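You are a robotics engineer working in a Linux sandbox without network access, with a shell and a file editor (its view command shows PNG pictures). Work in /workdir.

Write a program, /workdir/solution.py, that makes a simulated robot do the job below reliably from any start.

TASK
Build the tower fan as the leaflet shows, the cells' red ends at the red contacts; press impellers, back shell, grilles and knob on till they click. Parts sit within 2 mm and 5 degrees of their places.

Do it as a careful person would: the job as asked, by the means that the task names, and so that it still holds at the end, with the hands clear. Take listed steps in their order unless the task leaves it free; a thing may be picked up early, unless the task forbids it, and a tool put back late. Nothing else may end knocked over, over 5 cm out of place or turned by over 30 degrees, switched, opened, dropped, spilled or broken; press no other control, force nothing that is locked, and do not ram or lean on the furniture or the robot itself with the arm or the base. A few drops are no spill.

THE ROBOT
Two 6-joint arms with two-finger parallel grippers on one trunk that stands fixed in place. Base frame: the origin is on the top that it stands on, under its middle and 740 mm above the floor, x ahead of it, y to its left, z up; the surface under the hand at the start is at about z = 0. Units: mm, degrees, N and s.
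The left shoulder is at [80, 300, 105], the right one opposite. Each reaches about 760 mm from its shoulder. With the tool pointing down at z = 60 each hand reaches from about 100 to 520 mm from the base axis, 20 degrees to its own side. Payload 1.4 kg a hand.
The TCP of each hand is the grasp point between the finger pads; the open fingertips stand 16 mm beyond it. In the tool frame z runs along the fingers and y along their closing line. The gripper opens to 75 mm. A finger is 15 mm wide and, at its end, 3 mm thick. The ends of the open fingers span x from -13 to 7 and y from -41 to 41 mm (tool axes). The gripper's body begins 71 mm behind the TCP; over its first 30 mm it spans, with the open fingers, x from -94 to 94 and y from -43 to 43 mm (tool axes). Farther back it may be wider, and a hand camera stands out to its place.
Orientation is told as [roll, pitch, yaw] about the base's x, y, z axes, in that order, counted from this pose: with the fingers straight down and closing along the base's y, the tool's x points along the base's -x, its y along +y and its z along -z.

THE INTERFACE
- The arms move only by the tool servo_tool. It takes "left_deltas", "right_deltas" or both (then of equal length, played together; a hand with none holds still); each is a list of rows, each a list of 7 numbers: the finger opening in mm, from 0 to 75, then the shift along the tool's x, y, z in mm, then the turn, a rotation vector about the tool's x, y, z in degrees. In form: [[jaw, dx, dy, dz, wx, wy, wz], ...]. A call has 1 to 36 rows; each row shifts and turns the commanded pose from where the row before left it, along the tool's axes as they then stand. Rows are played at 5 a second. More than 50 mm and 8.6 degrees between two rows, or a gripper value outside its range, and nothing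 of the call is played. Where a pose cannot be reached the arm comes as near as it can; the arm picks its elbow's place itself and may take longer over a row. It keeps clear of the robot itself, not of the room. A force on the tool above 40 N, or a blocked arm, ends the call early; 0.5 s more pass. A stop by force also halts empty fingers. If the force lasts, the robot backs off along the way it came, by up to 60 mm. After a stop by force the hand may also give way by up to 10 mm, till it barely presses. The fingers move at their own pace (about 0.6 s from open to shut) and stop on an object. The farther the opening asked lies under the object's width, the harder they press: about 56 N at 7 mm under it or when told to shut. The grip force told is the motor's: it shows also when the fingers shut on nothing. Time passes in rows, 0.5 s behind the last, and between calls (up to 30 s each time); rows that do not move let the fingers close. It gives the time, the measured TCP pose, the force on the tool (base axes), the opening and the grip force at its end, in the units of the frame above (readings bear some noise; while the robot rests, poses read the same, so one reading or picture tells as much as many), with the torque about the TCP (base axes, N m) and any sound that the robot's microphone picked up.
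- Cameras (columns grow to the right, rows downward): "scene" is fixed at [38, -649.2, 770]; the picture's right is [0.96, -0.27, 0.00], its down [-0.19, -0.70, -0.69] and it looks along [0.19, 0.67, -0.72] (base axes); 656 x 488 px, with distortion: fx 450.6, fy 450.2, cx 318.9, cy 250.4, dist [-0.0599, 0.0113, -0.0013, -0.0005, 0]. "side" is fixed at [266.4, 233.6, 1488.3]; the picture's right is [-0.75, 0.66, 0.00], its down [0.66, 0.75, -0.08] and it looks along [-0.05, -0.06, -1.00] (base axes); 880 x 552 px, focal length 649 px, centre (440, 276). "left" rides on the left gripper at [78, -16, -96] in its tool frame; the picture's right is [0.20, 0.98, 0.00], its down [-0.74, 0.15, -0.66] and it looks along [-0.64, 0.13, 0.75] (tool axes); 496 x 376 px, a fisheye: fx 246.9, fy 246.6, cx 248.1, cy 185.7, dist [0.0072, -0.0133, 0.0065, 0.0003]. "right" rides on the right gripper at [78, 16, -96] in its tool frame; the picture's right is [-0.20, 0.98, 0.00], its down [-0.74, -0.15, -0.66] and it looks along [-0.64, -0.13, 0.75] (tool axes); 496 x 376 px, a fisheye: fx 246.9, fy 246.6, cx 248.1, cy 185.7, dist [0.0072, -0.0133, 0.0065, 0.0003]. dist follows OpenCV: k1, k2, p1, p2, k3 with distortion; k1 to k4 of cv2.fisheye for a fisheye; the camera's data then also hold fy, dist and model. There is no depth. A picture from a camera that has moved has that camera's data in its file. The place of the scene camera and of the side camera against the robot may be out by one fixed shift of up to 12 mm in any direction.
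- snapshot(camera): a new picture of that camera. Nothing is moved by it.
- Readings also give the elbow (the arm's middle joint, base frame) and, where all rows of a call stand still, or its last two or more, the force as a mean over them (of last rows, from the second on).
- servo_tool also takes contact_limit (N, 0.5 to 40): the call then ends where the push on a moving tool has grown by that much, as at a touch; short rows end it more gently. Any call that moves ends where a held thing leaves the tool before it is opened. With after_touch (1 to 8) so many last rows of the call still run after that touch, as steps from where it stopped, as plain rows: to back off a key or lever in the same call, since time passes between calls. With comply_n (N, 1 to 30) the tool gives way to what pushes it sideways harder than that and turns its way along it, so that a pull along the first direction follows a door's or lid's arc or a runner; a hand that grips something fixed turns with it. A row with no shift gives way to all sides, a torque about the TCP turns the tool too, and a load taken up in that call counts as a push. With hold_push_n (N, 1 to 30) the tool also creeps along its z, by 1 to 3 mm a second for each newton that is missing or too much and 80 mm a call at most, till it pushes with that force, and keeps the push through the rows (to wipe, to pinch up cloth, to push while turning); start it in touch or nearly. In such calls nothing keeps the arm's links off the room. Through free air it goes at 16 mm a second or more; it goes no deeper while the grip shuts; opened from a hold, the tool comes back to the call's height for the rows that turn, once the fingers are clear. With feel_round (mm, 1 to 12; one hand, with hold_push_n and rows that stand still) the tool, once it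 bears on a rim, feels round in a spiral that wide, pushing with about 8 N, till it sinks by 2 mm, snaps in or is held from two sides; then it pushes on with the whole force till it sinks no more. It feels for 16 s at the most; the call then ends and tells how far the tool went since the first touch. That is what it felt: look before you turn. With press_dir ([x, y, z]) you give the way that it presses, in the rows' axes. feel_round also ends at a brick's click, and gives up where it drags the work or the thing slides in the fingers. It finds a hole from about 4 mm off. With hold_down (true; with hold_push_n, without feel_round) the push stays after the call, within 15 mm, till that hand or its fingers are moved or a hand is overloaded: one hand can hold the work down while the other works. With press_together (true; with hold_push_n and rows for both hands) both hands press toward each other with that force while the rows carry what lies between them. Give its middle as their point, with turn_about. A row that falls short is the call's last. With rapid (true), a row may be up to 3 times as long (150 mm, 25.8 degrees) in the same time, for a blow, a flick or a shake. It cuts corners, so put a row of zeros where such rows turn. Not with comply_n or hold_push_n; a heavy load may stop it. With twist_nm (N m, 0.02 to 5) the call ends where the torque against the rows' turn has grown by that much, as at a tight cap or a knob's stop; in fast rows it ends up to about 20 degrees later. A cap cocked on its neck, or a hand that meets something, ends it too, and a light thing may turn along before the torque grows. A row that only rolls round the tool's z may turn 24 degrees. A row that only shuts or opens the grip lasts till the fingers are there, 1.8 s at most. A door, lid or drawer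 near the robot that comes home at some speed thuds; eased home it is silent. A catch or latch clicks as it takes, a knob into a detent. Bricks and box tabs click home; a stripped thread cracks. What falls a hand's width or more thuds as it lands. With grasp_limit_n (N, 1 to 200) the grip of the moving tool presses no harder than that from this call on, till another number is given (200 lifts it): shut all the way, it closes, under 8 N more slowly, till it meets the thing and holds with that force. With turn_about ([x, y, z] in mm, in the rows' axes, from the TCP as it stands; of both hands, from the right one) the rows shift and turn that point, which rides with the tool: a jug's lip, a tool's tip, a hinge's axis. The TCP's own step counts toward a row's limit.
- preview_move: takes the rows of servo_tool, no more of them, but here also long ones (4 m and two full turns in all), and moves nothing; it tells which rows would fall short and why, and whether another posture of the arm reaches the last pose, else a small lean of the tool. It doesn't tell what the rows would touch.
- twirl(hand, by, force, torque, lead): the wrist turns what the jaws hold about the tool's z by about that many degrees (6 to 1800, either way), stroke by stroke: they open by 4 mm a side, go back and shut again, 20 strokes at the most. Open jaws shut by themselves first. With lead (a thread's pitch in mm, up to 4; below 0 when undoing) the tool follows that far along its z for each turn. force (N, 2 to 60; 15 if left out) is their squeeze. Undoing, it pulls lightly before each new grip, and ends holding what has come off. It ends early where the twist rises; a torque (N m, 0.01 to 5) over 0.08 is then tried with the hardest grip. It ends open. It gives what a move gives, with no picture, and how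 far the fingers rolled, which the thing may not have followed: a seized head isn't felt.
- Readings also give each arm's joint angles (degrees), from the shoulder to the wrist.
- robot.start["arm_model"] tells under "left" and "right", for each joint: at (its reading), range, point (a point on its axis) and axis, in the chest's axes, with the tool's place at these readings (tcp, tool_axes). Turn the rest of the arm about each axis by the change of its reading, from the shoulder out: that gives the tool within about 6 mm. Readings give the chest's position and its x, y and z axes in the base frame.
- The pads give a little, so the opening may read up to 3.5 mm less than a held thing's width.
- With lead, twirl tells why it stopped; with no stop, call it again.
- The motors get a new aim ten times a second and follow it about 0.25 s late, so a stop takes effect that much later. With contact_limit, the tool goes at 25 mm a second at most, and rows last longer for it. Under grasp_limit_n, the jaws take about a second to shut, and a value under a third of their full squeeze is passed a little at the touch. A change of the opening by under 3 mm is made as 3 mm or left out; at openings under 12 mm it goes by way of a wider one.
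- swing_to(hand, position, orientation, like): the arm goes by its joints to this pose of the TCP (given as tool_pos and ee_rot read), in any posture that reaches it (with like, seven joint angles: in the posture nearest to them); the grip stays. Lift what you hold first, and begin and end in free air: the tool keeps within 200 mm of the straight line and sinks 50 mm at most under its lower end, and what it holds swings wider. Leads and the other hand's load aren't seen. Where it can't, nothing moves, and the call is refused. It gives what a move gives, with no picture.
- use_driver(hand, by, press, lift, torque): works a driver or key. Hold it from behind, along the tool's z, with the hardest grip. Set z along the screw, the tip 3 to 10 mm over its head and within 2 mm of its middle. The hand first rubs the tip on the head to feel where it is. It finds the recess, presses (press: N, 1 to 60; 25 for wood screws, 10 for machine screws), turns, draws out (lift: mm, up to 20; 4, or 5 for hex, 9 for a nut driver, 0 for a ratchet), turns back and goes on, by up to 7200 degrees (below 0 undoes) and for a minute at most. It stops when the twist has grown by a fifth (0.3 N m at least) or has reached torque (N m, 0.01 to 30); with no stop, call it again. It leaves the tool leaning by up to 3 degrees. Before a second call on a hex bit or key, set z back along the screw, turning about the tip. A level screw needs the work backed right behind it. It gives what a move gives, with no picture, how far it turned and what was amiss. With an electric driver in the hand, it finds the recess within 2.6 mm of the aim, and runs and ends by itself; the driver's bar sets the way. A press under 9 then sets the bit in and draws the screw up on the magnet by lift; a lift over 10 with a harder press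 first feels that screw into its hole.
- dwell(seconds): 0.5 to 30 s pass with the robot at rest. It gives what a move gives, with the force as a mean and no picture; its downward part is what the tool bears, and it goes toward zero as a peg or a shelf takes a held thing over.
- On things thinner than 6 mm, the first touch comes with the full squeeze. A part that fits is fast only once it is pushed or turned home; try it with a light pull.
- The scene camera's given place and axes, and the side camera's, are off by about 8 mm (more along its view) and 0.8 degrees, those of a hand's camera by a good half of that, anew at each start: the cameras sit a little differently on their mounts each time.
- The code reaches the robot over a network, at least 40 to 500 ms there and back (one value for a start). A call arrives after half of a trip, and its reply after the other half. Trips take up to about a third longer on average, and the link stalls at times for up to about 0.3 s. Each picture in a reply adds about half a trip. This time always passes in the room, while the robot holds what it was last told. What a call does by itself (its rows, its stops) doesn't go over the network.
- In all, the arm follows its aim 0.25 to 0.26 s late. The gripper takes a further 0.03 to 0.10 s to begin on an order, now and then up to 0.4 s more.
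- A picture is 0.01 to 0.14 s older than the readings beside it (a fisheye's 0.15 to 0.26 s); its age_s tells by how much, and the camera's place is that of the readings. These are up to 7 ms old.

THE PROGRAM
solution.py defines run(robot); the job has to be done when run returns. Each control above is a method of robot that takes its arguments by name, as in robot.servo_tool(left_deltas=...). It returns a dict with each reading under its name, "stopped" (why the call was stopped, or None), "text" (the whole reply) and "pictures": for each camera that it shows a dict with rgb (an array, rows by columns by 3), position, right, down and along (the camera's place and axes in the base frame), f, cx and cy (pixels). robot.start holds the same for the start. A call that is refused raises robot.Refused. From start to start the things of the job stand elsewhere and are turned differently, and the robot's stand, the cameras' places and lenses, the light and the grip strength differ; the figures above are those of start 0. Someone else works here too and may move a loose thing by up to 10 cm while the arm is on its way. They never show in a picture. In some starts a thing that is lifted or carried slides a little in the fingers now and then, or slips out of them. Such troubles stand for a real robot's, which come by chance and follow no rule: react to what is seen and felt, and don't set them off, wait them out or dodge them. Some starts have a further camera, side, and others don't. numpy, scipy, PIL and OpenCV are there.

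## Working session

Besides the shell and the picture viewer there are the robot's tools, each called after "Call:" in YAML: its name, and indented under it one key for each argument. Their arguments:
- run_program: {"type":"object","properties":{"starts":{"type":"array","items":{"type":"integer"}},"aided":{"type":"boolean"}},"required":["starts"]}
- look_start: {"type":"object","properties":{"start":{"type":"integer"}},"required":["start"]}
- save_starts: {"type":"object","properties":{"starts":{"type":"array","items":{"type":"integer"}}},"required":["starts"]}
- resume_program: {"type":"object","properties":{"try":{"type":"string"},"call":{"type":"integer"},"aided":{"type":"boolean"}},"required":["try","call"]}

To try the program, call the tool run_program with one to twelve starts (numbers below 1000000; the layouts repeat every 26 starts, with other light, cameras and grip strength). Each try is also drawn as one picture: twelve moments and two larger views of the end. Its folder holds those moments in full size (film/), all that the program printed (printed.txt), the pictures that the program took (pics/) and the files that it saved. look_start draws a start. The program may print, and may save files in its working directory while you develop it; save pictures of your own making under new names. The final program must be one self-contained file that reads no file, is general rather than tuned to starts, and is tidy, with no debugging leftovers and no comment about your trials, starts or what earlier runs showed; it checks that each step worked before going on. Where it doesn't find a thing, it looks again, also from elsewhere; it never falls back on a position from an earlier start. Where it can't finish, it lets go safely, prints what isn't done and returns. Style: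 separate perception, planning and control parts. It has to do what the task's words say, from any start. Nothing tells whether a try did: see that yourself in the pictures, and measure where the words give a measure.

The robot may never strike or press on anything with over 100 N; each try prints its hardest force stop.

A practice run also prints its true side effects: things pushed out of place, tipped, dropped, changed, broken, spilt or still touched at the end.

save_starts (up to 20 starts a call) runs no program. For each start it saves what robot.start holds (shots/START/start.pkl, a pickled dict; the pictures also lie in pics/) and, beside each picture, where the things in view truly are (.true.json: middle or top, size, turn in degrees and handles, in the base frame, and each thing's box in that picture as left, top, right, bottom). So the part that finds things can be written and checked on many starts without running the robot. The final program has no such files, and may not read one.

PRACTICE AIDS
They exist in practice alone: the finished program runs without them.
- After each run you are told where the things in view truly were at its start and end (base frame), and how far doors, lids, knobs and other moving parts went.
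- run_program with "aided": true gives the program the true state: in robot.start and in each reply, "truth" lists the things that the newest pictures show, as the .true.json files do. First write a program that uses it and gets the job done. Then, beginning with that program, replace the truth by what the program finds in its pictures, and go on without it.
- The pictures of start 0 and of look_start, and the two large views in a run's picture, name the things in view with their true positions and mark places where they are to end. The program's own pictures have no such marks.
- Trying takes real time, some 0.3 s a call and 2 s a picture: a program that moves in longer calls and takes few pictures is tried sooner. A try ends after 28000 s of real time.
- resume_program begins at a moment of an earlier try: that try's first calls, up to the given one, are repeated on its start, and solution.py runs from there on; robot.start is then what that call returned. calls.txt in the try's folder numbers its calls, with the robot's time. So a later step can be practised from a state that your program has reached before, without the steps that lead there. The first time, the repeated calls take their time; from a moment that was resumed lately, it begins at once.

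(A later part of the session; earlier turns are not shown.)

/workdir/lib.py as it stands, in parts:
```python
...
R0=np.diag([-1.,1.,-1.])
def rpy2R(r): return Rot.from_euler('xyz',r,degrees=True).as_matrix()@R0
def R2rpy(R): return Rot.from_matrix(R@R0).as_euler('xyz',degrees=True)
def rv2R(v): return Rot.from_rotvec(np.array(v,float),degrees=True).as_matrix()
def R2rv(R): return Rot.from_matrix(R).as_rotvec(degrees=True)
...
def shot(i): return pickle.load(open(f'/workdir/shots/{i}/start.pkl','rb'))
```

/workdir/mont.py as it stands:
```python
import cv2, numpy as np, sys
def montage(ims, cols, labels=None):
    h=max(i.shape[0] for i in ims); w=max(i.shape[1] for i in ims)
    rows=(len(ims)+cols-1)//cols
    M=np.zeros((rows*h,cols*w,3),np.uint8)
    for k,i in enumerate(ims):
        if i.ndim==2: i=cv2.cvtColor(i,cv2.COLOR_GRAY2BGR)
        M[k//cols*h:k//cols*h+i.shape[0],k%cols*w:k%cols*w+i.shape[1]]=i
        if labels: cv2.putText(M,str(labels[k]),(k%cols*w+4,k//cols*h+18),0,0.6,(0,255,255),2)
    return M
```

```bash
cd /workdir; cat >> lib.py <<'E'

def Rx(a): return rv2R([a,0,0])
def Ry(a): return rv2R([0,a,0])
def Rz(a): return rv2R([0,0,a])
L1,L2,L3,L4,OFF=264.0,252.2,74.1,166.1,44.5
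BASE={'left':np.array([60.,300,105]),'right':np.array([60.,-300,105])}
SG={'left':1,'right':-1}
def fk(h,q):
    q1,q2,q3,q4,q5,q6=q; s=SG[h]; A=Rz(-s*q1)
    r=np.radians
    j4=np.array([20+L1*np.sin(r(q2))+L2*np.cos(r(103.77-q2-q3)),0,L1*np.cos(r(q2))+L2*np.sin(r(103.77-q2-q3))])
    P=Ry(q2+q3+q4-180); W=j4+P@[0,0,-L3]
    R=A@P@Rx(s*(q5-90))@Rz(s*q6)@R0
    return BASE[h]+A@W+R@[OFF,0,L4],R
LO=np.array([-148,-88,2,-88,2,-118.]); HI=np.array([173,118,175,88,178,118.])
def ik(h,p,R):
    s=SG[h]; W=np.array(p)-R@[OFF,0,L4]-BASE[h]; phi=np.degrees(np.arctan2(W[1],W[0]))
    th,rho,psi=Rot.from_matrix(Rz(-phi)@R@R0).as_euler('YXZ',degrees=True)
    j4=np.array([np.hypot(W[0],W[1])-20,0,W[2]])-Ry(th)@[0,0,-L3]
    d=np.hypot(j4[0],j4[2])
    if d>L1+L2-1 or d<30: return None
    q2=np.degrees(np.arctan2(j4[0],j4[2])-np.arccos((L1*L1+d*d-L2*L2)/(2*L1*d)))
    e=np.degrees(np.arctan2(j4[2]-L1*np.cos(np.radians(q2)),j4[0]-L1*np.sin(np.radians(q2))))
    q3=103.77-q2-e
    return np.array([-s*phi,q2,q3,th+180-q2-q3,90+s*rho,s*psi])
def margin(h,p,R):
    q=ik(h,p,R)
    return -99 if q is None else min((q-LO).min(),(HI-q).min())
def q6of(r,h): q=r[h+'_joint angles']; return np.array([q[0],q[1],q[3],q[4],q[5],q[6]])
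class Arm:
    def __init__(s,robot,h):
        s.rb=robot; s.h=h; s.r=robot.start; s.p,s.R=s.meas(); s.jaw=75
    def meas(s): return np.array(s.r[s.h+'_tool_pos'],float),rpy2R(s.r[s.h+'_ee_rot'])
    def rows(s,p,R,jaw,step=30,astep=8):
        rv=R2rv(s.R.T@R); n=int(max(1,np.ceil(np.linalg.norm(p-s.p)/step),np.ceil(np.linalg.norm(rv)/astep)))
        d=(p-s.p)/n; out=[]
        for k in range(n):
            out.append([jaw]+list(s.R.T@d)+list(rv/n)); s.R=s.R@rv2R(rv/n)
        s.p=np.array(p,float); return [[float(x) for x in r] for r in out]
    def go(s,p,R=None,jaw=None,step=30,astep=8,still=0,**kw):
        if jaw is not None: s.jaw=jaw
        R=s.R if R is None else R; p=np.array(p,float)
        m=margin(s.h,p,R)
        if m<1: print('  LOW MARGIN',m,ik(s.h,p,R))
        rows=s.rows(p,R,s.jaw,step,astep)+[[s.jaw,0,0,0,0,0,0]]*still
        for i in range(0,len(rows),36):
            s.r=s.rb.servo_tool(**{s.h+'_deltas':rows[i:i+36]},**kw)
            for k in s.r:
                if 'reach' in k: print('  ',k,s.r[k])
            if s.r['stopped']: print('  stopped',s.r['stopped']); break
        return s.r
    def show(s,tag=''):
        p,R=s.meas(); q=q6of(s.r,s.h); qc=ik(s.h,s.p,s.R)
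        print(tag,'t',s.r['t'],'p',p,'dp',np.round(p-s.p,1),'dq',np.round(q-qc,1),'F',s.r[s.h+'_ft_force'],'T',s.r[s.h+'_torque'],'w',s.r[s.h+'_grip_width'])
    def snap(s,name=None):
        pic=s.rb.snapshot(camera=s.h)['pictures'][s.h]
        if name: pickle.dump(dict(pic=pic,r={k:v for k,v in s.r.items() if k not in('pictures','text')}),open(name+'.pkl','wb'))
        return pic
CAM={'left':np.array([78.,-16,-96]),'right':np.array([78.,16,-96])}
E
python3 - <<'E'
from lib import *
for i in (0,21):
  s=shot(i)
  for h in ('left','right'):
    p,R=fk(h,q6of(s,h)); print(p,R2rpy(R),s[h+'_tool_pos'],s[h+'_ee_rot'],ik(h,p,R))
for yaw in (0,60,90,110):
  for tilt in (0,10,20,30,45):
    out=[]
    for z in (10,40,70,100,130,160,200):
        ok=[r for r in range(30,760,5) if margin('left',[60+r,300,z],Ry(-tilt)@Rz(yaw)@R0)>3]
        out.append((z,ok[0],ok[-1]) if ok else None)
    print(yaw,tilt,out)
E
cat > solution.py <<'E'
import os,sys,time
sys.path.insert(0,'/workdir')
from lib import *
def run(robot):
    L=Arm(robot,'left')
    L.go([350,280,120],R0); L.show()
    for k in range(3):
        L.go(L.p); L.show('still')
    for ax in range(3):
        for sg in (1,-1):
            for k in range(7):
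                L.go(L.p+sg*np.eye(3)[ax]*1.0); L.show(f'{ax} {sg}')
    # leaflet
    n=0
    for y,z,x in [(270,190,470),(170,190,470),(70,190,470),(-10,190,470),(-10,130,440),(70,130,440),(170,130,440),(270,130,440),(200,80,420),(50,80,420)]:
        L.go([x,y,z],Rz(-10 if y>100 else -20)@Ry(-35)@R0,still=3); L.show(); L.snap(f'leaf{n}'); n+=1
E
```

```text
[396.83050087 294.48756698 117.44963772] [-0.69750453  0.20853676  0.19995239] [397.5, 294.4, 117.6] [-0.7, 0.1, 0.2] [ 0.5 24.7 76.2 79.3 89.3  0.7]
[ 396.68796036 -294.41115326  125.14540749] [ 0.69155477  0.6097148  -0.29998559] [397.6, -294.9, 125.0] [0.6, 0.6, -0.4] [ 0.5 25.2 73.8 81.6 89.3  0.8]
[187.94136609 628.99847668 112.15287007] [0.27874835 0.30380903 0.7010881 ] [188.5, 629.0, 111.7] [0.3, 0.4, 0.7] [-62.2  22.1  81.1  76.7  90.4 -61.5]
[ 397.49089556 -295.33609519  125.29443699] [0.7034734  0.49510106 0.89998508] [398.4, -295.5, 125.3] [0.7, 0.4, 0.9] [ 0.5 25.3 73.6 81.6 89.3 -0.4]
0 0 [(10, 30, 465), (40, 30, 450), (70, 30, 425), (100, 50, 400), (130, 90, 355), (160, 165, 285), None]
0 10 [(10, 30, 510), (40, 30, 500), (70, 30, 485), (100, 50, 465), (130, 75, 440), (160, 110, 405), (200, 205, 310)]
0 20 [(10, 30, 550), (40, 30, 540), (70, 35, 530), (100, 45, 515), (130, 65, 500), (160, 85, 475), (200, 130, 435)]
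0 30 [(10, 65, 595), (40, 50, 585), (70, 45, 575), (100, 45, 560), (130, 55, 545), (160, 70, 530), (200, 95, 500)]
0 45 [(10, 135, 660), (40, 125, 655), (70, 105, 645), (100, 90, 630), (130, 90, 620), (160, 90, 605), (200, 90, 575)]
60 0 [(10, 30, 485), (40, 30, 470), (70, 30, 450), (100, 65, 420), (130, 110, 380), (160, 185, 305), None]
60 10 [(10, 30, 530), (40, 30, 520), (70, 40, 505), (100, 60, 490), (130, 90, 465), (160, 125, 430), (200, 210, 345)]
60 20 [(10, 30, 575), (40, 40, 565), (70, 55, 555), (100, 65, 540), (130, 80, 525), (160, 100, 505), (200, 140, 460)]
60 30 [(10, 30, 615), (40, 65, 610), (70, 75, 600), (100, 80, 585), (130, 90, 570), (160, 100, 555), (200, 120, 525)]
60 45 [(10, 50, 675), (40, 100, 670), (70, 105, 665), (100, 110, 655), (130, 115, 640), (160, 120, 625), (200, 125, 600)]
90 0 [(10, 30, 505), (40, 30, 490), (70, 50, 470), (100, 85, 440), (130, 130, 400), (160, 205, 325), None]
90 10 [(10, 30, 555), (40, 30, 545), (70, 55, 530), (100, 75, 515), (130, 105, 490), (160, 140, 455), (200, 220, 380)]
90 20 [(10, 30, 595), (40, 50, 585), (70, 70, 575), (100, 85, 565), (130, 100, 550), (160, 115, 530), (200, 155, 490)]
90 30 [(10, 30, 640), (40, 70, 630), (70, 90, 620), (100, 100, 610), (130, 105, 595), (160, 115, 580), (200, 135, 550)]
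90 45 [(10, 55, 695), (40, 55, 690), (70, 115, 685), (100, 120, 675), (130, 130, 660), (160, 135, 650), (200, 140, 625)]
110 0 [(10, 30, 520), (40, 30, 505), (70, 65, 485), (100, 100, 455), (130, 145, 415), (160, 220, 340), None]
110 10 [(10, 30, 570), (40, 45, 560), (70, 70, 545), (100, 90, 530), (130, 115, 505), (160, 150, 475), (200, 225, 400)]
110 20 [(10, 30, 610), (40, 65, 605), (70, 85, 595), (100, 95, 580), (130, 110, 565), (160, 130, 545), (200, 160, 510)]
110 30 [(10, 40, 655), (40, 40, 645), (70, 100, 635), (100, 110, 625), (130, 120, 610), (160, 125, 595), (200, 140, 570)]
110 45 [(10, 70, 710), (40, 70, 705), (70, 125, 695), (100, 130, 690), (130, 135, 680), (160, 140, 665), (200, 150, 645)]
```

Call:
run_program:
  starts: [0]

```text
start 0: the program ran to its end; ended at 63 s after 66 calls; force stops 0; side effects: none; picture: runs/004_start0/film.png
truly, at the start (base frame, mm): tower fan motor middle [151.0, 450.0, 20.0], turned 158.0 degrees; air duct middle [159.0, -46.0, 13.0], turned 29.0 degrees; tower fan motor middle [513.0, 507.0, 20.0], turned 20.0 degrees; air duct middle [201.0, -200.0, 13.0], turned 16.0 degrees; tower fan motor middle [252.0, 446.0, 20.0], turned 152.0 degrees; air duct middle [345.0, -344.0, 13.0], turned 18.0 degrees; red-tipped cell middle [332.0, 369.0, 17.0], turned -78.0 degrees; red-tipped cell middle [538.0, 389.0, 9.0], turned -43.0 degrees; control board middle [468.0, -158.0, 26.0], turned 75.0 degrees; impeller middle [457.0, 245.0, 7.0], turned -2.0 degrees; impeller middle [443.0, 346.0, 7.0], turned -135.0 degrees; impeller middle [314.0, 566.0, 7.0], turned 86.0 degrees; tower fan back shell middle [383.0, 138.0, 21.0], turned -89.0 degrees; speed knob middle [396.0, -222.0, 8.0], turned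 -150.0 degrees; inlet grille middle [341.0, -118.0, 6.0], turned 146.0 degrees; inlet grille middle [227.0, -379.0, 6.0], turned 1.0 degrees
truly, at the end (base frame, mm): tower fan motor middle [151.0, 450.0, 20.0], turned 158.0 degrees; air duct middle [159.0, -46.0, 13.0], turned 29.0 degrees; tower fan motor middle [513.0, 507.0, 20.0], turned 20.0 degrees; air duct middle [201.0, -200.0, 13.0], turned 16.0 degrees; tower fan motor middle [252.0, 446.0, 20.0], turned 152.0 degrees; air duct middle [345.0, -344.0, 13.0], turned 18.0 degrees; red-tipped cell middle [332.0, 369.0, 17.0], turned -78.0 degrees; red-tipped cell middle [538.0, 389.0, 9.0], turned -43.0 degrees; control board middle [468.0, -158.0, 26.0], turned 75.0 degrees; impeller middle [457.0, 245.0, 7.0], turned -2.0 degrees; impeller middle [443.0, 346.0, 7.0], turned -135.0 degrees; impeller middle [314.0, 566.0, 7.0], turned 86.0 degrees; tower fan back shell middle [383.0, 138.0, 21.0], turned -89.0 degrees; speed knob middle [396.0, -222.0, 8.0], turned -150.0 degrees; inlet grille middle [341.0, -118.0, 6.0], turned 146.0 degrees; inlet grille middle [227.0, -379.0, 6.0], turned 1.0 degrees
.4] F [0.3, 1.4, -3.1] T [-0.02, -0.04, -0.06] w 74.9
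2 1 t 33.9 p [348.6 279.8 118.5] dp [-1.4 -0.2 -8.5] dq [-0.2  0.7  1.3 -0.8 -0.6 -0.4] F [-0.7, 1.1, -3.3] T [-0.05, -0.07, -0.05] w 74.9
2 -1 t 34.8 p [348.4 279.8 118.6] dp [-1.6 -0.2 -7.4] dq [-0.2  0.7  1.  -0.4 -0.6 -0.4] F [-0.8, 0.0, -3.3] T [-0.03, -0.08, -0.02] w 74.9
2 -1 t 35.7 p [348.7 279.7 118.6] dp [-1.3 -0.3 -6.4] dq [-0.2  0.7  0.7 -0.3 -0.6 -0.4] F [-0.6, -0.1, -3.2] T [-0.07, -0.02, -0.01] w 74.9
2 -1 t 36.5 p [348.9 279.7 118.7] dp [-1.1 -0.3 -5.3] dq [-0.2  0.7  0.5 -0.1 -0.6 -0.4] F [0.3, 1.1, -2.1] T [-0.07, -0.02, -0.02] w 74.9
2 -1 t 37.4 p [349.1 279.7 118.7] dp [-0.9 -0.3 -4.3] dq [-0.2  0.7  0.2  0.1 -0.6 -0.4] F [-0.2, 0.5, -1.4] T [-0.07, -0.03, -0.03] w 74.9
2 -1 t 38.3 p [349.3 279.5 118.5] dp [-0.7 -0.5 -3.5] dq [-0.2  0.7 -0.   0.3 -0.6 -0.4] F [2.9, 1.1, 0.1] T [-0.1, 0.0, -0.01] w 74.9
2 -1 t 39.1 p [349.4 279.5 118.5] dp [-0.6 -0.5 -2.5] dq [-0.2  0.7 -0.2  0.5 -0.6 -0.4] F [3.2, 0.1, 1.6] T [-0.06, 0.07, -0.04] w 74.9
2 -1 t 40.0 p [349.5 279.6 118.4] dp [-0.5 -0.4 -1.6] dq [-0.2  0.7 -0.4  0.6 -0.6 -0.4] F [2.6, -0.1, 0.7] T [-0.08, 0.06, -0.02] w 74.9
 t 42.3 p [465.  271.7 173. ] dp [ -5.    1.7 -17. ] dq [0.1 0.9 1.7 0.4 0.9 0.7] F [0.1, -0.1, -1.6] T [0.06, 0.1, 0.09] w 74.9
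 t 44.6 p [466.5 169.8 190.9] dp [-3.5 -0.2  0.9] dq [ 0.  -1.3  1.5 -0.6 -0.5 -0.2] F [-5.2, 3.0, -3.3] T [-0.05, -0.02, -0.08] w 74.9
 t 46.9 p [469.7  68.9 193. ] dp [-0.3 -1.1  3. ] dq [-0.1 -0.7  0.6 -0.6 -0.7 -0.2] F [-7.6, 4.3, -4.9] T [-0.08, -0.09, -0.06] w 74.9
 t 49.0 p [469.2 -13.1 196. ] dp [-0.8 -3.1  6. ] dq [ 0.1 -0.5 -0.1 -0.4 -0.6 -0.3] F [-7.6, 7.6, -6.1] T [-0.09, -0.05, -0.08] w 74.9
 t 51.1 p [440.2  -9.8 119.8] dp [  0.2   0.2 -10.2] dq [-0.3  1.5 -0.6  0.9 -0.7 -0.4] F [7.6, -5.7, 2.7] T [0.03, 0.1, -0.07] w 74.9
 t 53.2 p [441.6  71.1 124.3] dp [ 1.6  1.1 -5.7] dq [ 0.   1.3 -0.9  1.   0.7  0.4] F [5.9, -3.7, 2.8] T [0.08, 0.05, 0.07] w 74.9
 t 55.5 p [441.5 171.7 123.5] dp [ 1.5  1.7 -6.5] dq [-0.1  1.3 -0.5  0.6  0.6  0.1] F [5.9, -2.0, 2.2] T [0.04, 0.09, 0.06] w 74.9
 t 57.9 p [440.2 270.7 124.9] dp [ 0.2  0.7 -5.1] dq [ 0.2  1.1 -0.4  0.6  0.8  0.3] F [7.5, -1.7, 2.2] T [0.05, 0.09, 0.11] w 74.9
 t 60.0 p [419.6 199.6  79. ] dp [-0.4 -0.4 -1. ] dq [-0.2  0.4 -0.4  0.7 -0.8 -0.7] F [3.6, -0.3, 1.0] T [0.02, 0.11, -0.09] w 74.9
 t 62.5 p [416.9  50.4  81.9] dp [-3.1  0.4  1.9] dq [-0.  -1.4  1.6 -1.  -0.7 -0.4] F [-5.3, 4.7, -2.7] T [-0.08, -0.04, -0.05] w 74.9
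```

```bash
cd /workdir; head -40 runs/004_start0/printed.txt | cut -c1-150; python3 -c "
from mont import *
import pickle
P=[pickle.load(open(f'runs/004_start0/leaf{i}.pkl','rb'))['pic']['rgb'][:,:,::-1] for i in range(10)]
cv2.imwrite('v/a.png',montage(P,4,list(range(10))))"
```

```text
 t 1.1 p [350.2 280.5 120.9] dp [0.2 0.5 0.9] dq [-0.4  1.  -1.3  1.4 -0.7 -0.8] F [4.4, 0.7, 1.9] T [-0.02, 0.02, -0.05] w 74.9
still t 1.9 p [351.  279.7 119. ] dp [ 1.  -0.3 -1. ] dq [-0.3  0.9 -0.9  0.7 -0.7 -0.4] F [5.9, 1.4, 2.4] T [-0.07, 0.08, -0.04] w 74.9
still t 2.8 p [351.  279.7 119. ] dp [ 1.  -0.3 -1. ] dq [-0.3  0.9 -0.8  0.7 -0.7 -0.4] F [5.1, -0.2, 2.0] T [-0.06, 0.07, -0.06] w 74.9
still t 3.6 p [350.9 279.7 119. ] dp [ 0.9 -0.3 -1. ] dq [-0.3  0.9 -0.8  0.7 -0.7 -0.4] F [4.9, -0.3, 2.0] T [-0.03, 0.09, -0.04] w 74.9
0 1 t 4.5 p [351.  279.6 118.9] dp [ 0.  -0.4 -1.1] dq [-0.3  0.7 -0.5  0.7 -0.7 -0.4] F [3.8, 0.3, 0.9] T [-0.02, 0.05, -0.03] w 74.9
0 1 t 5.4 p [351.  279.6 118.9] dp [-1.  -0.4 -1.1] dq [-0.2  0.5 -0.2  0.5 -0.7 -0.4] F [3.5, 0.9, 1.7] T [-0.07, 0.08, -0.03] w 74.9
0 1 t 6.2 p [351.  279.3 118.8] dp [-2.  -0.7 -1.2] dq [-0.2  0.2  0.1  0.5 -0.7 -0.3] F [2.3, 0.9, 0.2] T [-0.04, 0.03, -0.04] w 74.9
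0 1 t 7.1 p [351.1 279.4 118.8] dp [-2.9 -0.6 -1.2] dq [-0.2  0.   0.4  0.4 -0.7 -0.3] F [0.2, 0.5, 0.2] T [-0.04, 0.08, -0.09] w 74.9
0 1 t 8.0 p [351.1 279.3 118.8] dp [-3.9 -0.7 -1.2] dq [-0.2 -0.2  0.6  0.5 -0.7 -0.3] F [-1.6, 1.2, -1.6] T [-0.05, 0.05, -0.06] w 74.9
0 1 t 8.8 p [351.2 279.4 118.8] dp [-4.8 -0.6 -1.2] dq [-0.2 -0.3  0.8  0.4 -0.7 -0.3] F [-3.7, 1.0, -2.4] T [-0.04, 0.03, -0.04] w 74.9
0 1 t 9.7 p [351.2 279.4 118.8] dp [-5.8 -0.6 -1.2] dq [-0.2 -0.6  1.1  0.3 -0.7 -0.3] F [-4.6, 0.6, -1.6] T [-0.04, 0.04, -0.01] w 74.9
0 -1 t 10.6 p [351.3 279.4 118.9] dp [-4.7 -0.6 -1.1] dq [-0.2 -0.3  0.8  0.4 -0.7 -0.3] F [-3.0, 1.2, -1.7] T [-0.07, 0.06, -0.02] w 74.9
0 -1 t 11.4 p [351.4 279.4 118.9] dp [-3.6 -0.6 -1.1] dq [-0.2 -0.1  0.5  0.5 -0.7 -0.3] F [-1.4, -0.2, -1.8] T [-0.04, 0.04, -0.03] w 74.9
0 -1 t 12.3 p [351.4 279.3 119. ] dp [-2.6 -0.7 -1. ] dq [-0.2  0.   0.3  0.4 -0.7 -0.3] F [0.0, 1.1, -0.2] T [-0.06, 0.05, -0.03] w 74.9
0 -1 t 13.2 p [351.4 279.3 119. ] dp [-1.6 -0.7 -1. ] dq [-0.2  0.2 -0.   0.5 -0.7 -0.3] F [1.7, 1.0, 0.3] T [-0.05, 0.09, -0.06] w 74.9
0 -1 t 14.0 p [351.4 279.3 119.1] dp [-0.6 -0.7 -0.9] dq [-0.2  0.5 -0.3  0.5 -0.7 -0.3] F [2.5, -0.3, 0.7] T [-0.07, 0.05, 0.02] w 74.9
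0 -1 t 14.9 p [352.  279.4 118.9] dp [ 1.  -0.6 -1.1] dq [-0.2  0.7 -0.5  0.4 -0.7 -0.3] F [5.1, 0.7, 2.3] T [-0.06, 0.06, 0.0] w 74.9
0 -1 t 15.8 p [351.2 279.2 117.9] dp [ 1.2 -0.8 -2.1] dq [-0.2  0.9 -0.6  0.4 -0.7 -0.3] F [5.3, -0.1, 1.9] T [-0.05, 0.1, -0.04] w 74.9
1 1 t 16.6 p [351.1 279.3 117.9] dp [ 1.1 -1.7 -2.1] dq [-0.1  0.9 -0.5  0.4 -0.6 -0.2] F [5.3, 0.8, 3.3] T [-0.05, 0.04, -0.02] w 74.9
1 1 t 17.5 p [350.8 280.2 117.7] dp [ 0.8 -1.8 -2.3] dq [ 0.   0.9 -0.5  0.4 -0.6 -0.1] F [5.8, -0.7, 1.5] T [-0.05, 0.07, 0.0] w 74.9
1 1 t 18.4 p [350.8 281.  118.1] dp [ 0.8 -2.  -1.9] dq [ 0.1  1.  -0.5  0.5 -0.6  0.1] F [4.5, -1.0, 1.3] T [-0.05, 0.03, 0.05] w 74.9
1 1 t 19.2 p [350.8 281.1 118.1] dp [ 0.8 -2.9 -1.9] dq [ 0.2  0.9 -0.5  0.5 -0.6  0.3] F [4.3, 0.1, 1.6] T [-0.06, 0.06, 0.02] w 74.9
1 1 t 20.1 p [350.8 281.3 117.9] dp [ 0.8 -3.7 -2.1] dq [ 0.3  0.9 -0.5  0.5 -0.6  0.3] F [6.3, -1.6, 1.6] T [-0.05, 0.06, 0.07] w 74.9
1 1 t 20.9 p [350.6 282.8 117.6] dp [ 0.6 -3.2 -2.4] dq [ 0.2  0.9 -0.4  0.5 -0.6  0.3] F [6.3, -0.9, 2.0] T [-0.03, 0.06, 0.05] w 74.9
1 1 t 21.8 p [349.9 283.4 117.1] dp [-0.1 -3.6 -2.9] dq [ 0.3  0.9 -0.3  0.5 -0.6  0.4] F [6.1, -0.2, 3.1] T [-0.04, 0.09, 0.05] w 74.9
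1 -1 t 22.7 p [349.9 283.4 117.1] dp [-0.1 -2.6 -2.9] dq [ 0.1  0.9 -0.2  0.5 -0.6  0.2] F [3.9, -0.9, 1.4] T [-0.05, 0.03, 0.03] w 74.9
1 -1 t 23.5 p [349.9 283.2 117.1] dp [-0.1 -1.8 -2.9] dq [-0.1  0.9 -0.2  0.5 -0.6  0. ] F [4.9, -0.5, 0.6] T [-0.05, 0.04, 0.0] w 74.9
1 -1 t 24.4 p [350.  282.9 117. ] dp [ 0.  -1.1 -3. ] dq [-0.1  0.9 -0.2  0.5 -0.6 -0.1] F [5.6, -0.8, 0.0] T [-0.03, 0.04, 0.01] w 74.9
1 -1 t 25.3 p [350.  282.6 117. ] dp [ 0.  -0.4 -3. ] dq [-0.2  0.9 -0.2  0.5 -0.6 -0.3] F [4.9, -0.1, 2.6] T [-0.07, 0.04, 0.01] w 74.9
1 -1 t 26.1 p [349.8 282.1 117. ] dp [-0.2  0.1 -3. ] dq [-0.3  0.8 -0.2  0.4 -0.6 -0.5] F [3.3, 1.2, 1.2] T [-0.06, 0.03, -0.05] w 74.9
1 -1 t 27.0 p [349.8 282.  117. ] dp [-0.2  1.  -3. ] dq [-0.5  0.8 -0.2  0.4 -0.6 -0.7] F [3.0, 0.4, 0.1] T [-0.04, 0.07, 0.0] w 74.9
1 -1 t 27.9 p [349.8 281.1 117.1] dp [-0.2  1.1 -2.9] dq [-0.5  0.8 -0.2  0.4 -0.6 -0.6] F [4.1, -0.2, 0.3] T [-0.09, 0.09, -0.03] w 74.9
2 1 t 28.7 p [349.5 279.9 117. ] dp [-0.5 -0.1 -4. ] dq [-0.2  0.8  0.1  0.2 -0.6 -0.4] F [2.3, 1.0, 0.2] T [-0.01, 0.02, -0.03] w 74.9
2 1 t 29.6 p [349.4 279.8 117.1] dp [-0.6 -0.2 -4.9] dq [-0.2  0.8  0.3 -0.  -0.6 -0.4] F [2.5, 1.7, -0.5] T [-0.07, 0.0, -0.06] w 74.9
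2 1 t 30.5 p [349.3 279.8 117.2] dp [-0.7 -0.2 -5.8] dq [-0.2  0.8  0.5 -0.1 -0.6 -0.4] F [1.4, 0.7, -1.7] T [-0.05, -0.01, -0.04] w 74.9
2 1 t 31.3 p [349.1 279.9 117.3] dp [-0.9 -0.1 -6.7] dq [-0.2  0.8  0.8 -0.4 -0.6 -0.4] F [0.5, -0.2, -2.5] T [-0.08, -0.04, -0.03] w 74.9
2 1 t 32.2 p [349.  279.9 117.5] dp [-1.  -0.1 -7.5] dq [-0.2  0.8  0.9 -0.5 -0.6 -0.4] F [-0.5, 1.7, -2.9] T [-0.05, -0.04, -0.04] w 74.9
2 1 t 33.1 p [349.1 279.9 117.9] dp [-0.9 -0.1 -8.1] dq [-0.2  0.7  1.1 -0.7 -0.6 -0.4] F [0.3, 1.4, -3.1] T [-0.02, -0.04, -0.06] w 74.9
2 1 t 33.9 p [348.6 279.8 118.5] dp [-1.4 -0.2 -8.5] dq [-0.2  0.7  1.3 -0.8 -0.6 -0.4] F [-0.7, 1.1, -3.3] T [-0.05, -0.07, -0.05] w 74.9
2 -1 t 34.8 p [348.4 279.8 118.6] dp [-1.6 -0.2 -7.4] dq [-0.2  0.7  1.  -0.4 -0.6 -0.4] F [-0.8, 0.0, -3.3] T [-0.03, -0.08, -0.02] w 74.9
```

View /workdir/v/a.png

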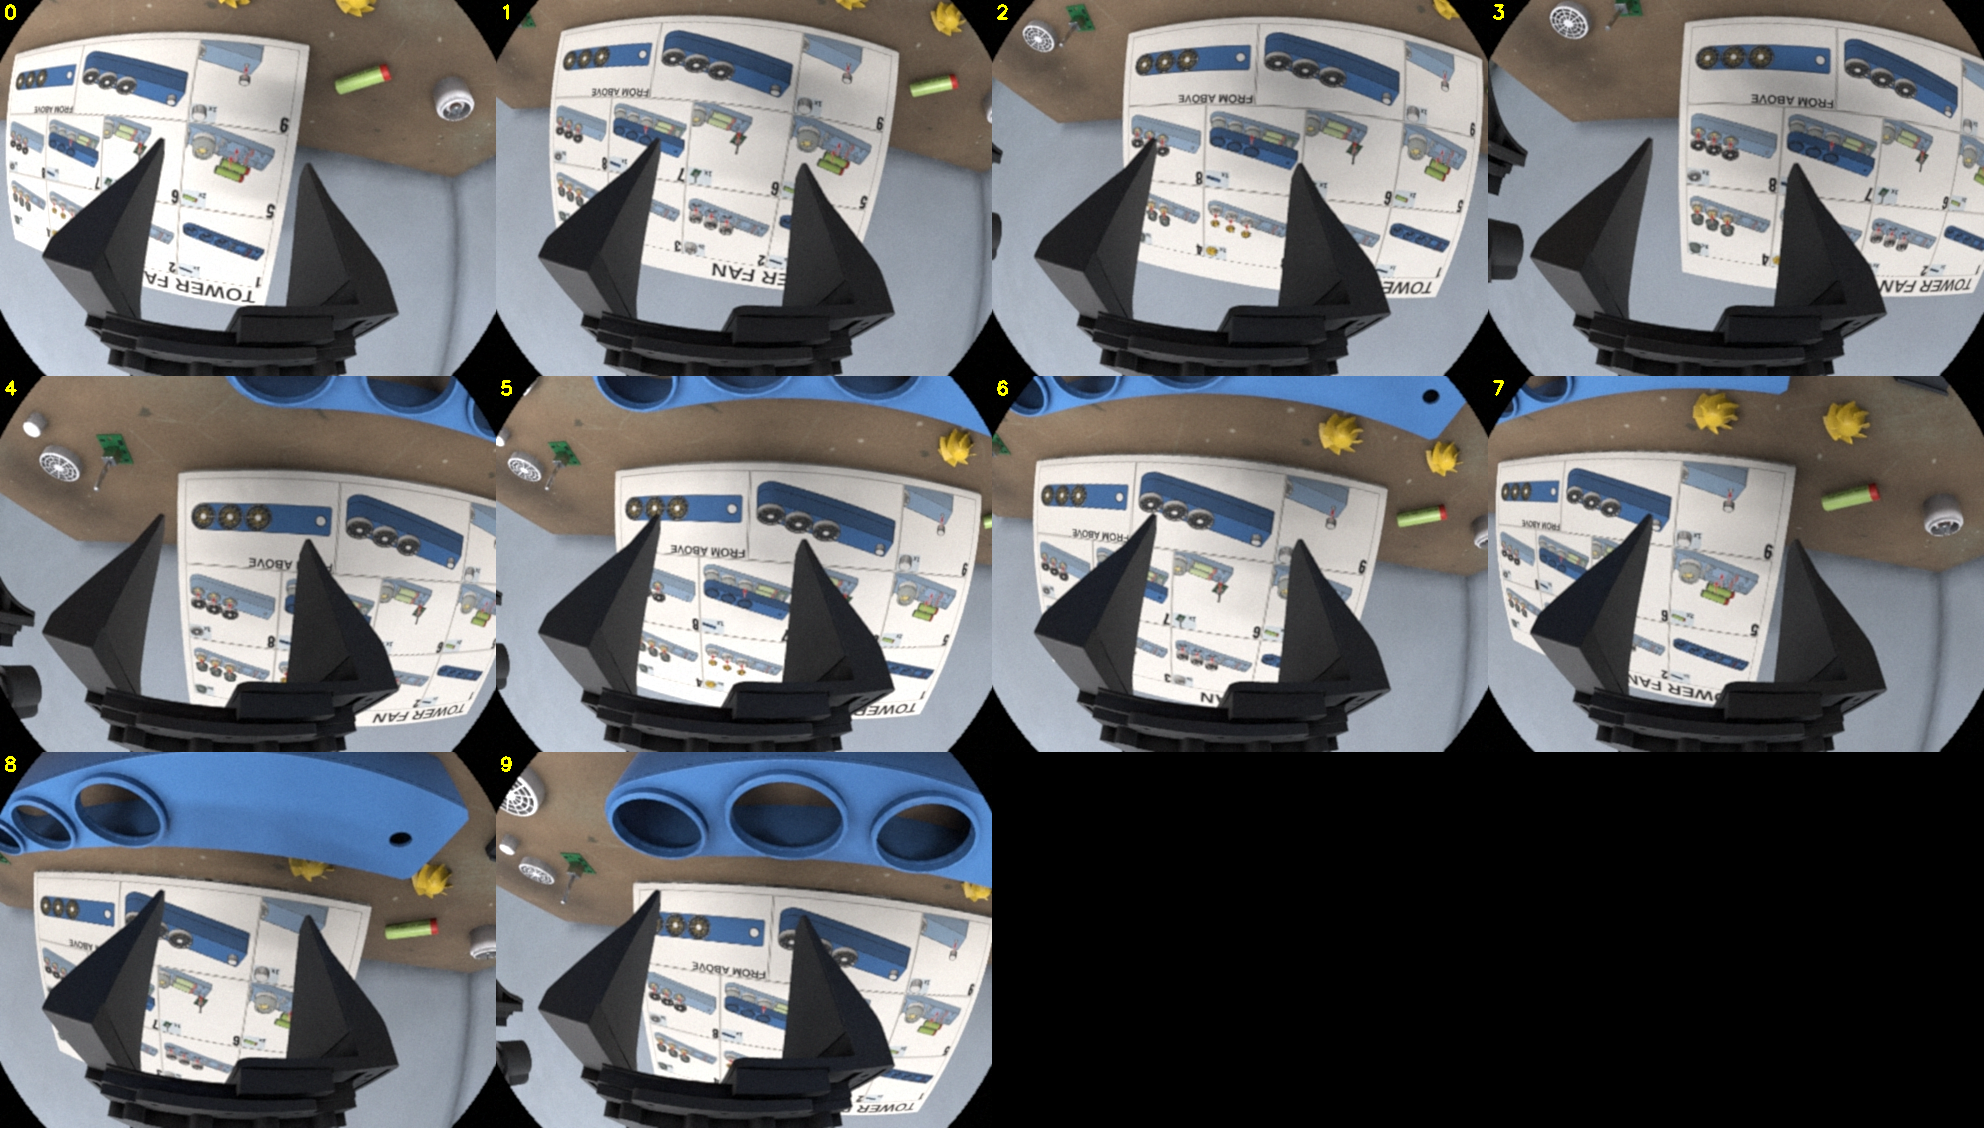

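```bash
cd /workdir; cat > solution.py <<'E'
import os,sys,time
sys.path.insert(0,'/workdir')
from lib import *
def run(robot):
    L=Arm(robot,'left')
    n=0
    b=np.array([519,0,3.]); up=np.array([146,0,259.]); up/=np.linalg.norm(up); nrm=np.array([-up[2],0,up[0]])
    L.go([430,280,140],Ry(-35)@R0)
    for s,ys in [(255,(275,170,65,-30)),(170,(-30,65,170,275)),(85,(275,170,65,-30))]:
        for y in ys:
            p=b+up*s+[0,y,0]+nrm*32
            L.go(p,Rz(-8 if y>100 else -18)@Ry(-30)@R0,still=2); L.snap(f'leaf{n}'); n+=1
    L.go([400,200,130],R0)
    n=0
    for y in (0,60,120,180,240,290):
        L.go([335,y,75],R0,still=3); L.show(); L.snap(f'shell{n}'); n+=1
    for y in (260,200,140,80,20,-40):
        L.go([285,y,75],Rz(-90)@R0,still=3); L.show(); L.snap(f'shell{n}'); n+=1
    L.go([285,200,90],Rz(-45)@R0)
    L.go([285,290,75],Rz(80)@R0,still=3); L.show(); L.snap(f'shell{n}'); n+=1
    L.go([285,240,75],Rz(80)@R0,still=3); L.show(); L.snap(f'shell{n}'); n+=1
E
```

```text
(no output)
```

Call:
run_program:
  starts: [0]

```text
start 0: the program ran to its end; ended at 61 s after 55 calls; force stops 0; side effects: none; picture: runs/005_start0/film.png
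truly, at the start (base frame, mm): tower fan motor middle [151.0, 450.0, 20.0], turned 158.0 degrees; air duct middle [159.0, -46.0, 13.0], turned 29.0 degrees; tower fan motor middle [513.0, 507.0, 20.0], turned 20.0 degrees; air duct middle [201.0, -200.0, 13.0], turned 16.0 degrees; tower fan motor middle [252.0, 446.0, 20.0], turned 152.0 degrees; air duct middle [345.0, -344.0, 13.0], turned 18.0 degrees; red-tipped cell middle [332.0, 369.0, 17.0], turned -78.0 degrees; red-tipped cell middle [538.0, 389.0, 9.0], turned -43.0 degrees; control board middle [468.0, -158.0, 26.0], turned 75.0 degrees; impeller middle [457.0, 245.0, 7.0], turned -2.0 degrees; impeller middle [443.0, 346.0, 7.0], turned -135.0 degrees; impeller middle [314.0, 566.0, 7.0], turned 86.0 degrees; tower fan back shell middle [383.0, 138.0, 21.0], turned -89.0 degrees; speed knob middle [396.0, -222.0, 8.0], turned -150.0 degrees; inlet grille middle [341.0, -118.0, 6.0], turned 146.0 degrees; inlet grille middle [227.0, -379.0, 6.0], turned 1.0 degrees
truly, at the end (base frame, mm): tower fan motor middle [126.0, 429.0, 20.0], turned 141.0 degrees; air duct middle [156.0, -58.0, 13.0], turned 19.0 degrees; tower fan motor middle [513.0, 507.0, 20.0], turned 20.0 degrees; air duct middle [201.0, -200.0, 13.0], turned 16.0 degrees; tower fan motor middle [233.0, 560.0, 20.0], turned 144.0 degrees; air duct middle [345.0, -344.0, 13.0], turned 18.0 degrees; red-tipped cell middle [329.0, 380.0, 17.0], turned -79.0 degrees; red-tipped cell middle [538.0, 389.0, 9.0], turned -43.0 degrees; control board middle [468.0, -158.0, 26.0], turned 75.0 degrees; impeller middle [457.0, 245.0, 7.0], turned -2.0 degrees; impeller middle [443.0, 346.0, 7.0], turned -135.0 degrees; impeller middle [314.0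, 566.0, 7.0], turned 86.0 degrees; tower fan back shell middle [383.0, 138.0, 21.0], turned -89.0 degrees; speed knob middle [396.0, -222.0, 8.0], turned -150.0 degrees; inlet grille middle [341.0, -118.0, 6.0], turned 146.0 degrees; inlet grille middle [227.0, -379.0, 6.0], turned 1.0 degrees
at the shoulder); short by 27.0 mm and 0.0 degrees)
  LOW MARGIN -99 None
   left hand out of reach, approached as far as the arm can row 1 (row 1: the arm can't take that pose from this posture; short by 9.0 mm and 1.0 degrees)
  LOW MARGIN -99 None
   left hand out of reach, approached as far as the arm can row 1 (row 1: the arm can't take that pose from this posture; short by 19.0 mm and 0.0 degrees)
  LOW MARGIN -99 None
  LOW MARGIN -99 None
  LOW MARGIN -99 None
  LOW MARGIN -99 None
 t 29.1 p [286.9 206.6  38.2] dp [-48.1 206.6 -36.8] dq [-25.4 -35.4  57.1 -24.2   0.4 -15.1] F [-0.2, 0.8, 2.5] T [0.01, 0.06, -0.03] w 74.9
 t 31.0 p [281.2 229.2  38. ] dp [-53.8 169.2 -37. ] dq [-28.8 -29.4  46.1 -20.9  -8.6 -17.2] F [4.1, -11.4, 3.5] T [0.11, -0.07, 0.06] w 74.1
 t 32.9 p [268.7 318.6  34.8] dp [-66.3 198.6 -40.2] dq [-36.6 -24.9  38.1 -16.4  -1.5 -25.4] F [0.6, -0.4, 3.1] T [-0.03, -0.06, 0.03] w 74.9
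 t 34.8 p [251.5 380.1  31.1] dp [-83.5 200.1 -43.9] dq [-42.1 -18.4  30.8 -14.5  -1.2 -31.2] F [-2.9, -3.0, -1.0] T [0.05, -0.04, 0.03] w 74.9
 t 36.8 p [238.3 438.7  29.3] dp [-96.7 198.7 -45.7] dq [-44.9 -11.   23.  -13.5  -1.1 -34. ] F [-4.1, -4.1, -1.2] T [0.08, -0.03, 0.04] w 74.9
 t 38.7 p [229.9 487.5  30. ] dp [-105.1  197.5  -45. ] dq [-45.   -5.   16.1 -12.6  -1.1 -34.2] F [-3.7, -3.2, -1.4] T [0.08, -0.01, 0.02] w 74.9
 t 42.6 p [220.4 449.1  36.2] dp [-64.6 189.1 -38.8] dq [-59.3 -13.6  19.4 -14.6  -9.3 -31.3] F [14.3, -2.6, 3.3] T [-0.59, 0.41, 3.22] w 73.1
 t 44.5 p [260.8 412.9  53.1] dp [-24.2 212.9 -21.9] dq [-53.2 -25.8  27.2 -19.1  -2.9 -37.2] F [11.3, 5.6, 4.0] T [-0.67, 0.3, 1.24] w 72.8
 t 46.4 p [215.1 335.5  31.7] dp [-69.9 195.5 -43.3] dq [-39.3 -33.9  38.5  -8.3   0.2 -29.1] F [-0.8, 0.2, 1.1] T [0.04, -0.06, -0.06] w 74.9
 t 48.3 p [213.6 282.3  28.8] dp [-71.4 202.3 -46.2] dq [-27.8 -36.3  46.7 -10.7   1.1 -17.6] F [-2.4, 3.6, 0.8] T [-0.06, 0.16, -0.08] w 74.9
 t 50.2 p [224.  224.2  29. ] dp [-61.  204.2 -46. ] dq [-19.6 -37.7  54.9 -17.4   1.1  -9.5] F [-3.2, 4.8, 0.1] T [0.01, 0.09, -0.07] w 74.9
 t 52.1 p [237.8 164.8  29.7] dp [-47.2 204.8 -45.3] dq [-15.1 -40.2  66.  -26.1   1.1  -5. ] F [-2.1, 4.0, -0.6] T [0.0, 0.08, -0.1] w 74.9
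 t 59.2 p [177.2 473.3  30.2] dp [-107.8  183.3  -44.8] dq [-54.2   6.2   5.2 -11.   -1.5 -44.8] F [-2.7, -5.2, 0.1] T [0.01, -0.01, -0.12] w 74.9
 t 61.1 p [190.5 434.8  28.8] dp [-94.5 194.8 -46.2] dq [-59.2  -0.4  11.4 -11.9  -1.6 -48.8] F [1.8, 4.4, -0.6] T [0.0, -0.01, -0.03] w 74.9
```

```bash
cd /workdir; python3 -c "
from mont import *
import pickle
P=[pickle.load(open(f'runs/005_start0/leaf{i}.pkl','rb'))['pic']['rgb'][:,:,::-1] for i in range(12)]
P=[cv2.resize(p[::-1,::-1][136:,90:410],None,fx=1.55,fy=1.55,interpolation=cv2.INTER_CUBIC) for p in P]
P=P[:4]+P[4:8][::-1]+P[8:]
cv2.imwrite('v/a.png',montage(P,4))
P=[pickle.load(open(f'runs/005_start0/shell{i}.pkl','rb'))['pic']['rgb'][:,:,::-1] for i in range(14)]
cv2.imwrite('v/b.png',montage(P,4,list(range(14))))"
```

```text
(no output)
```

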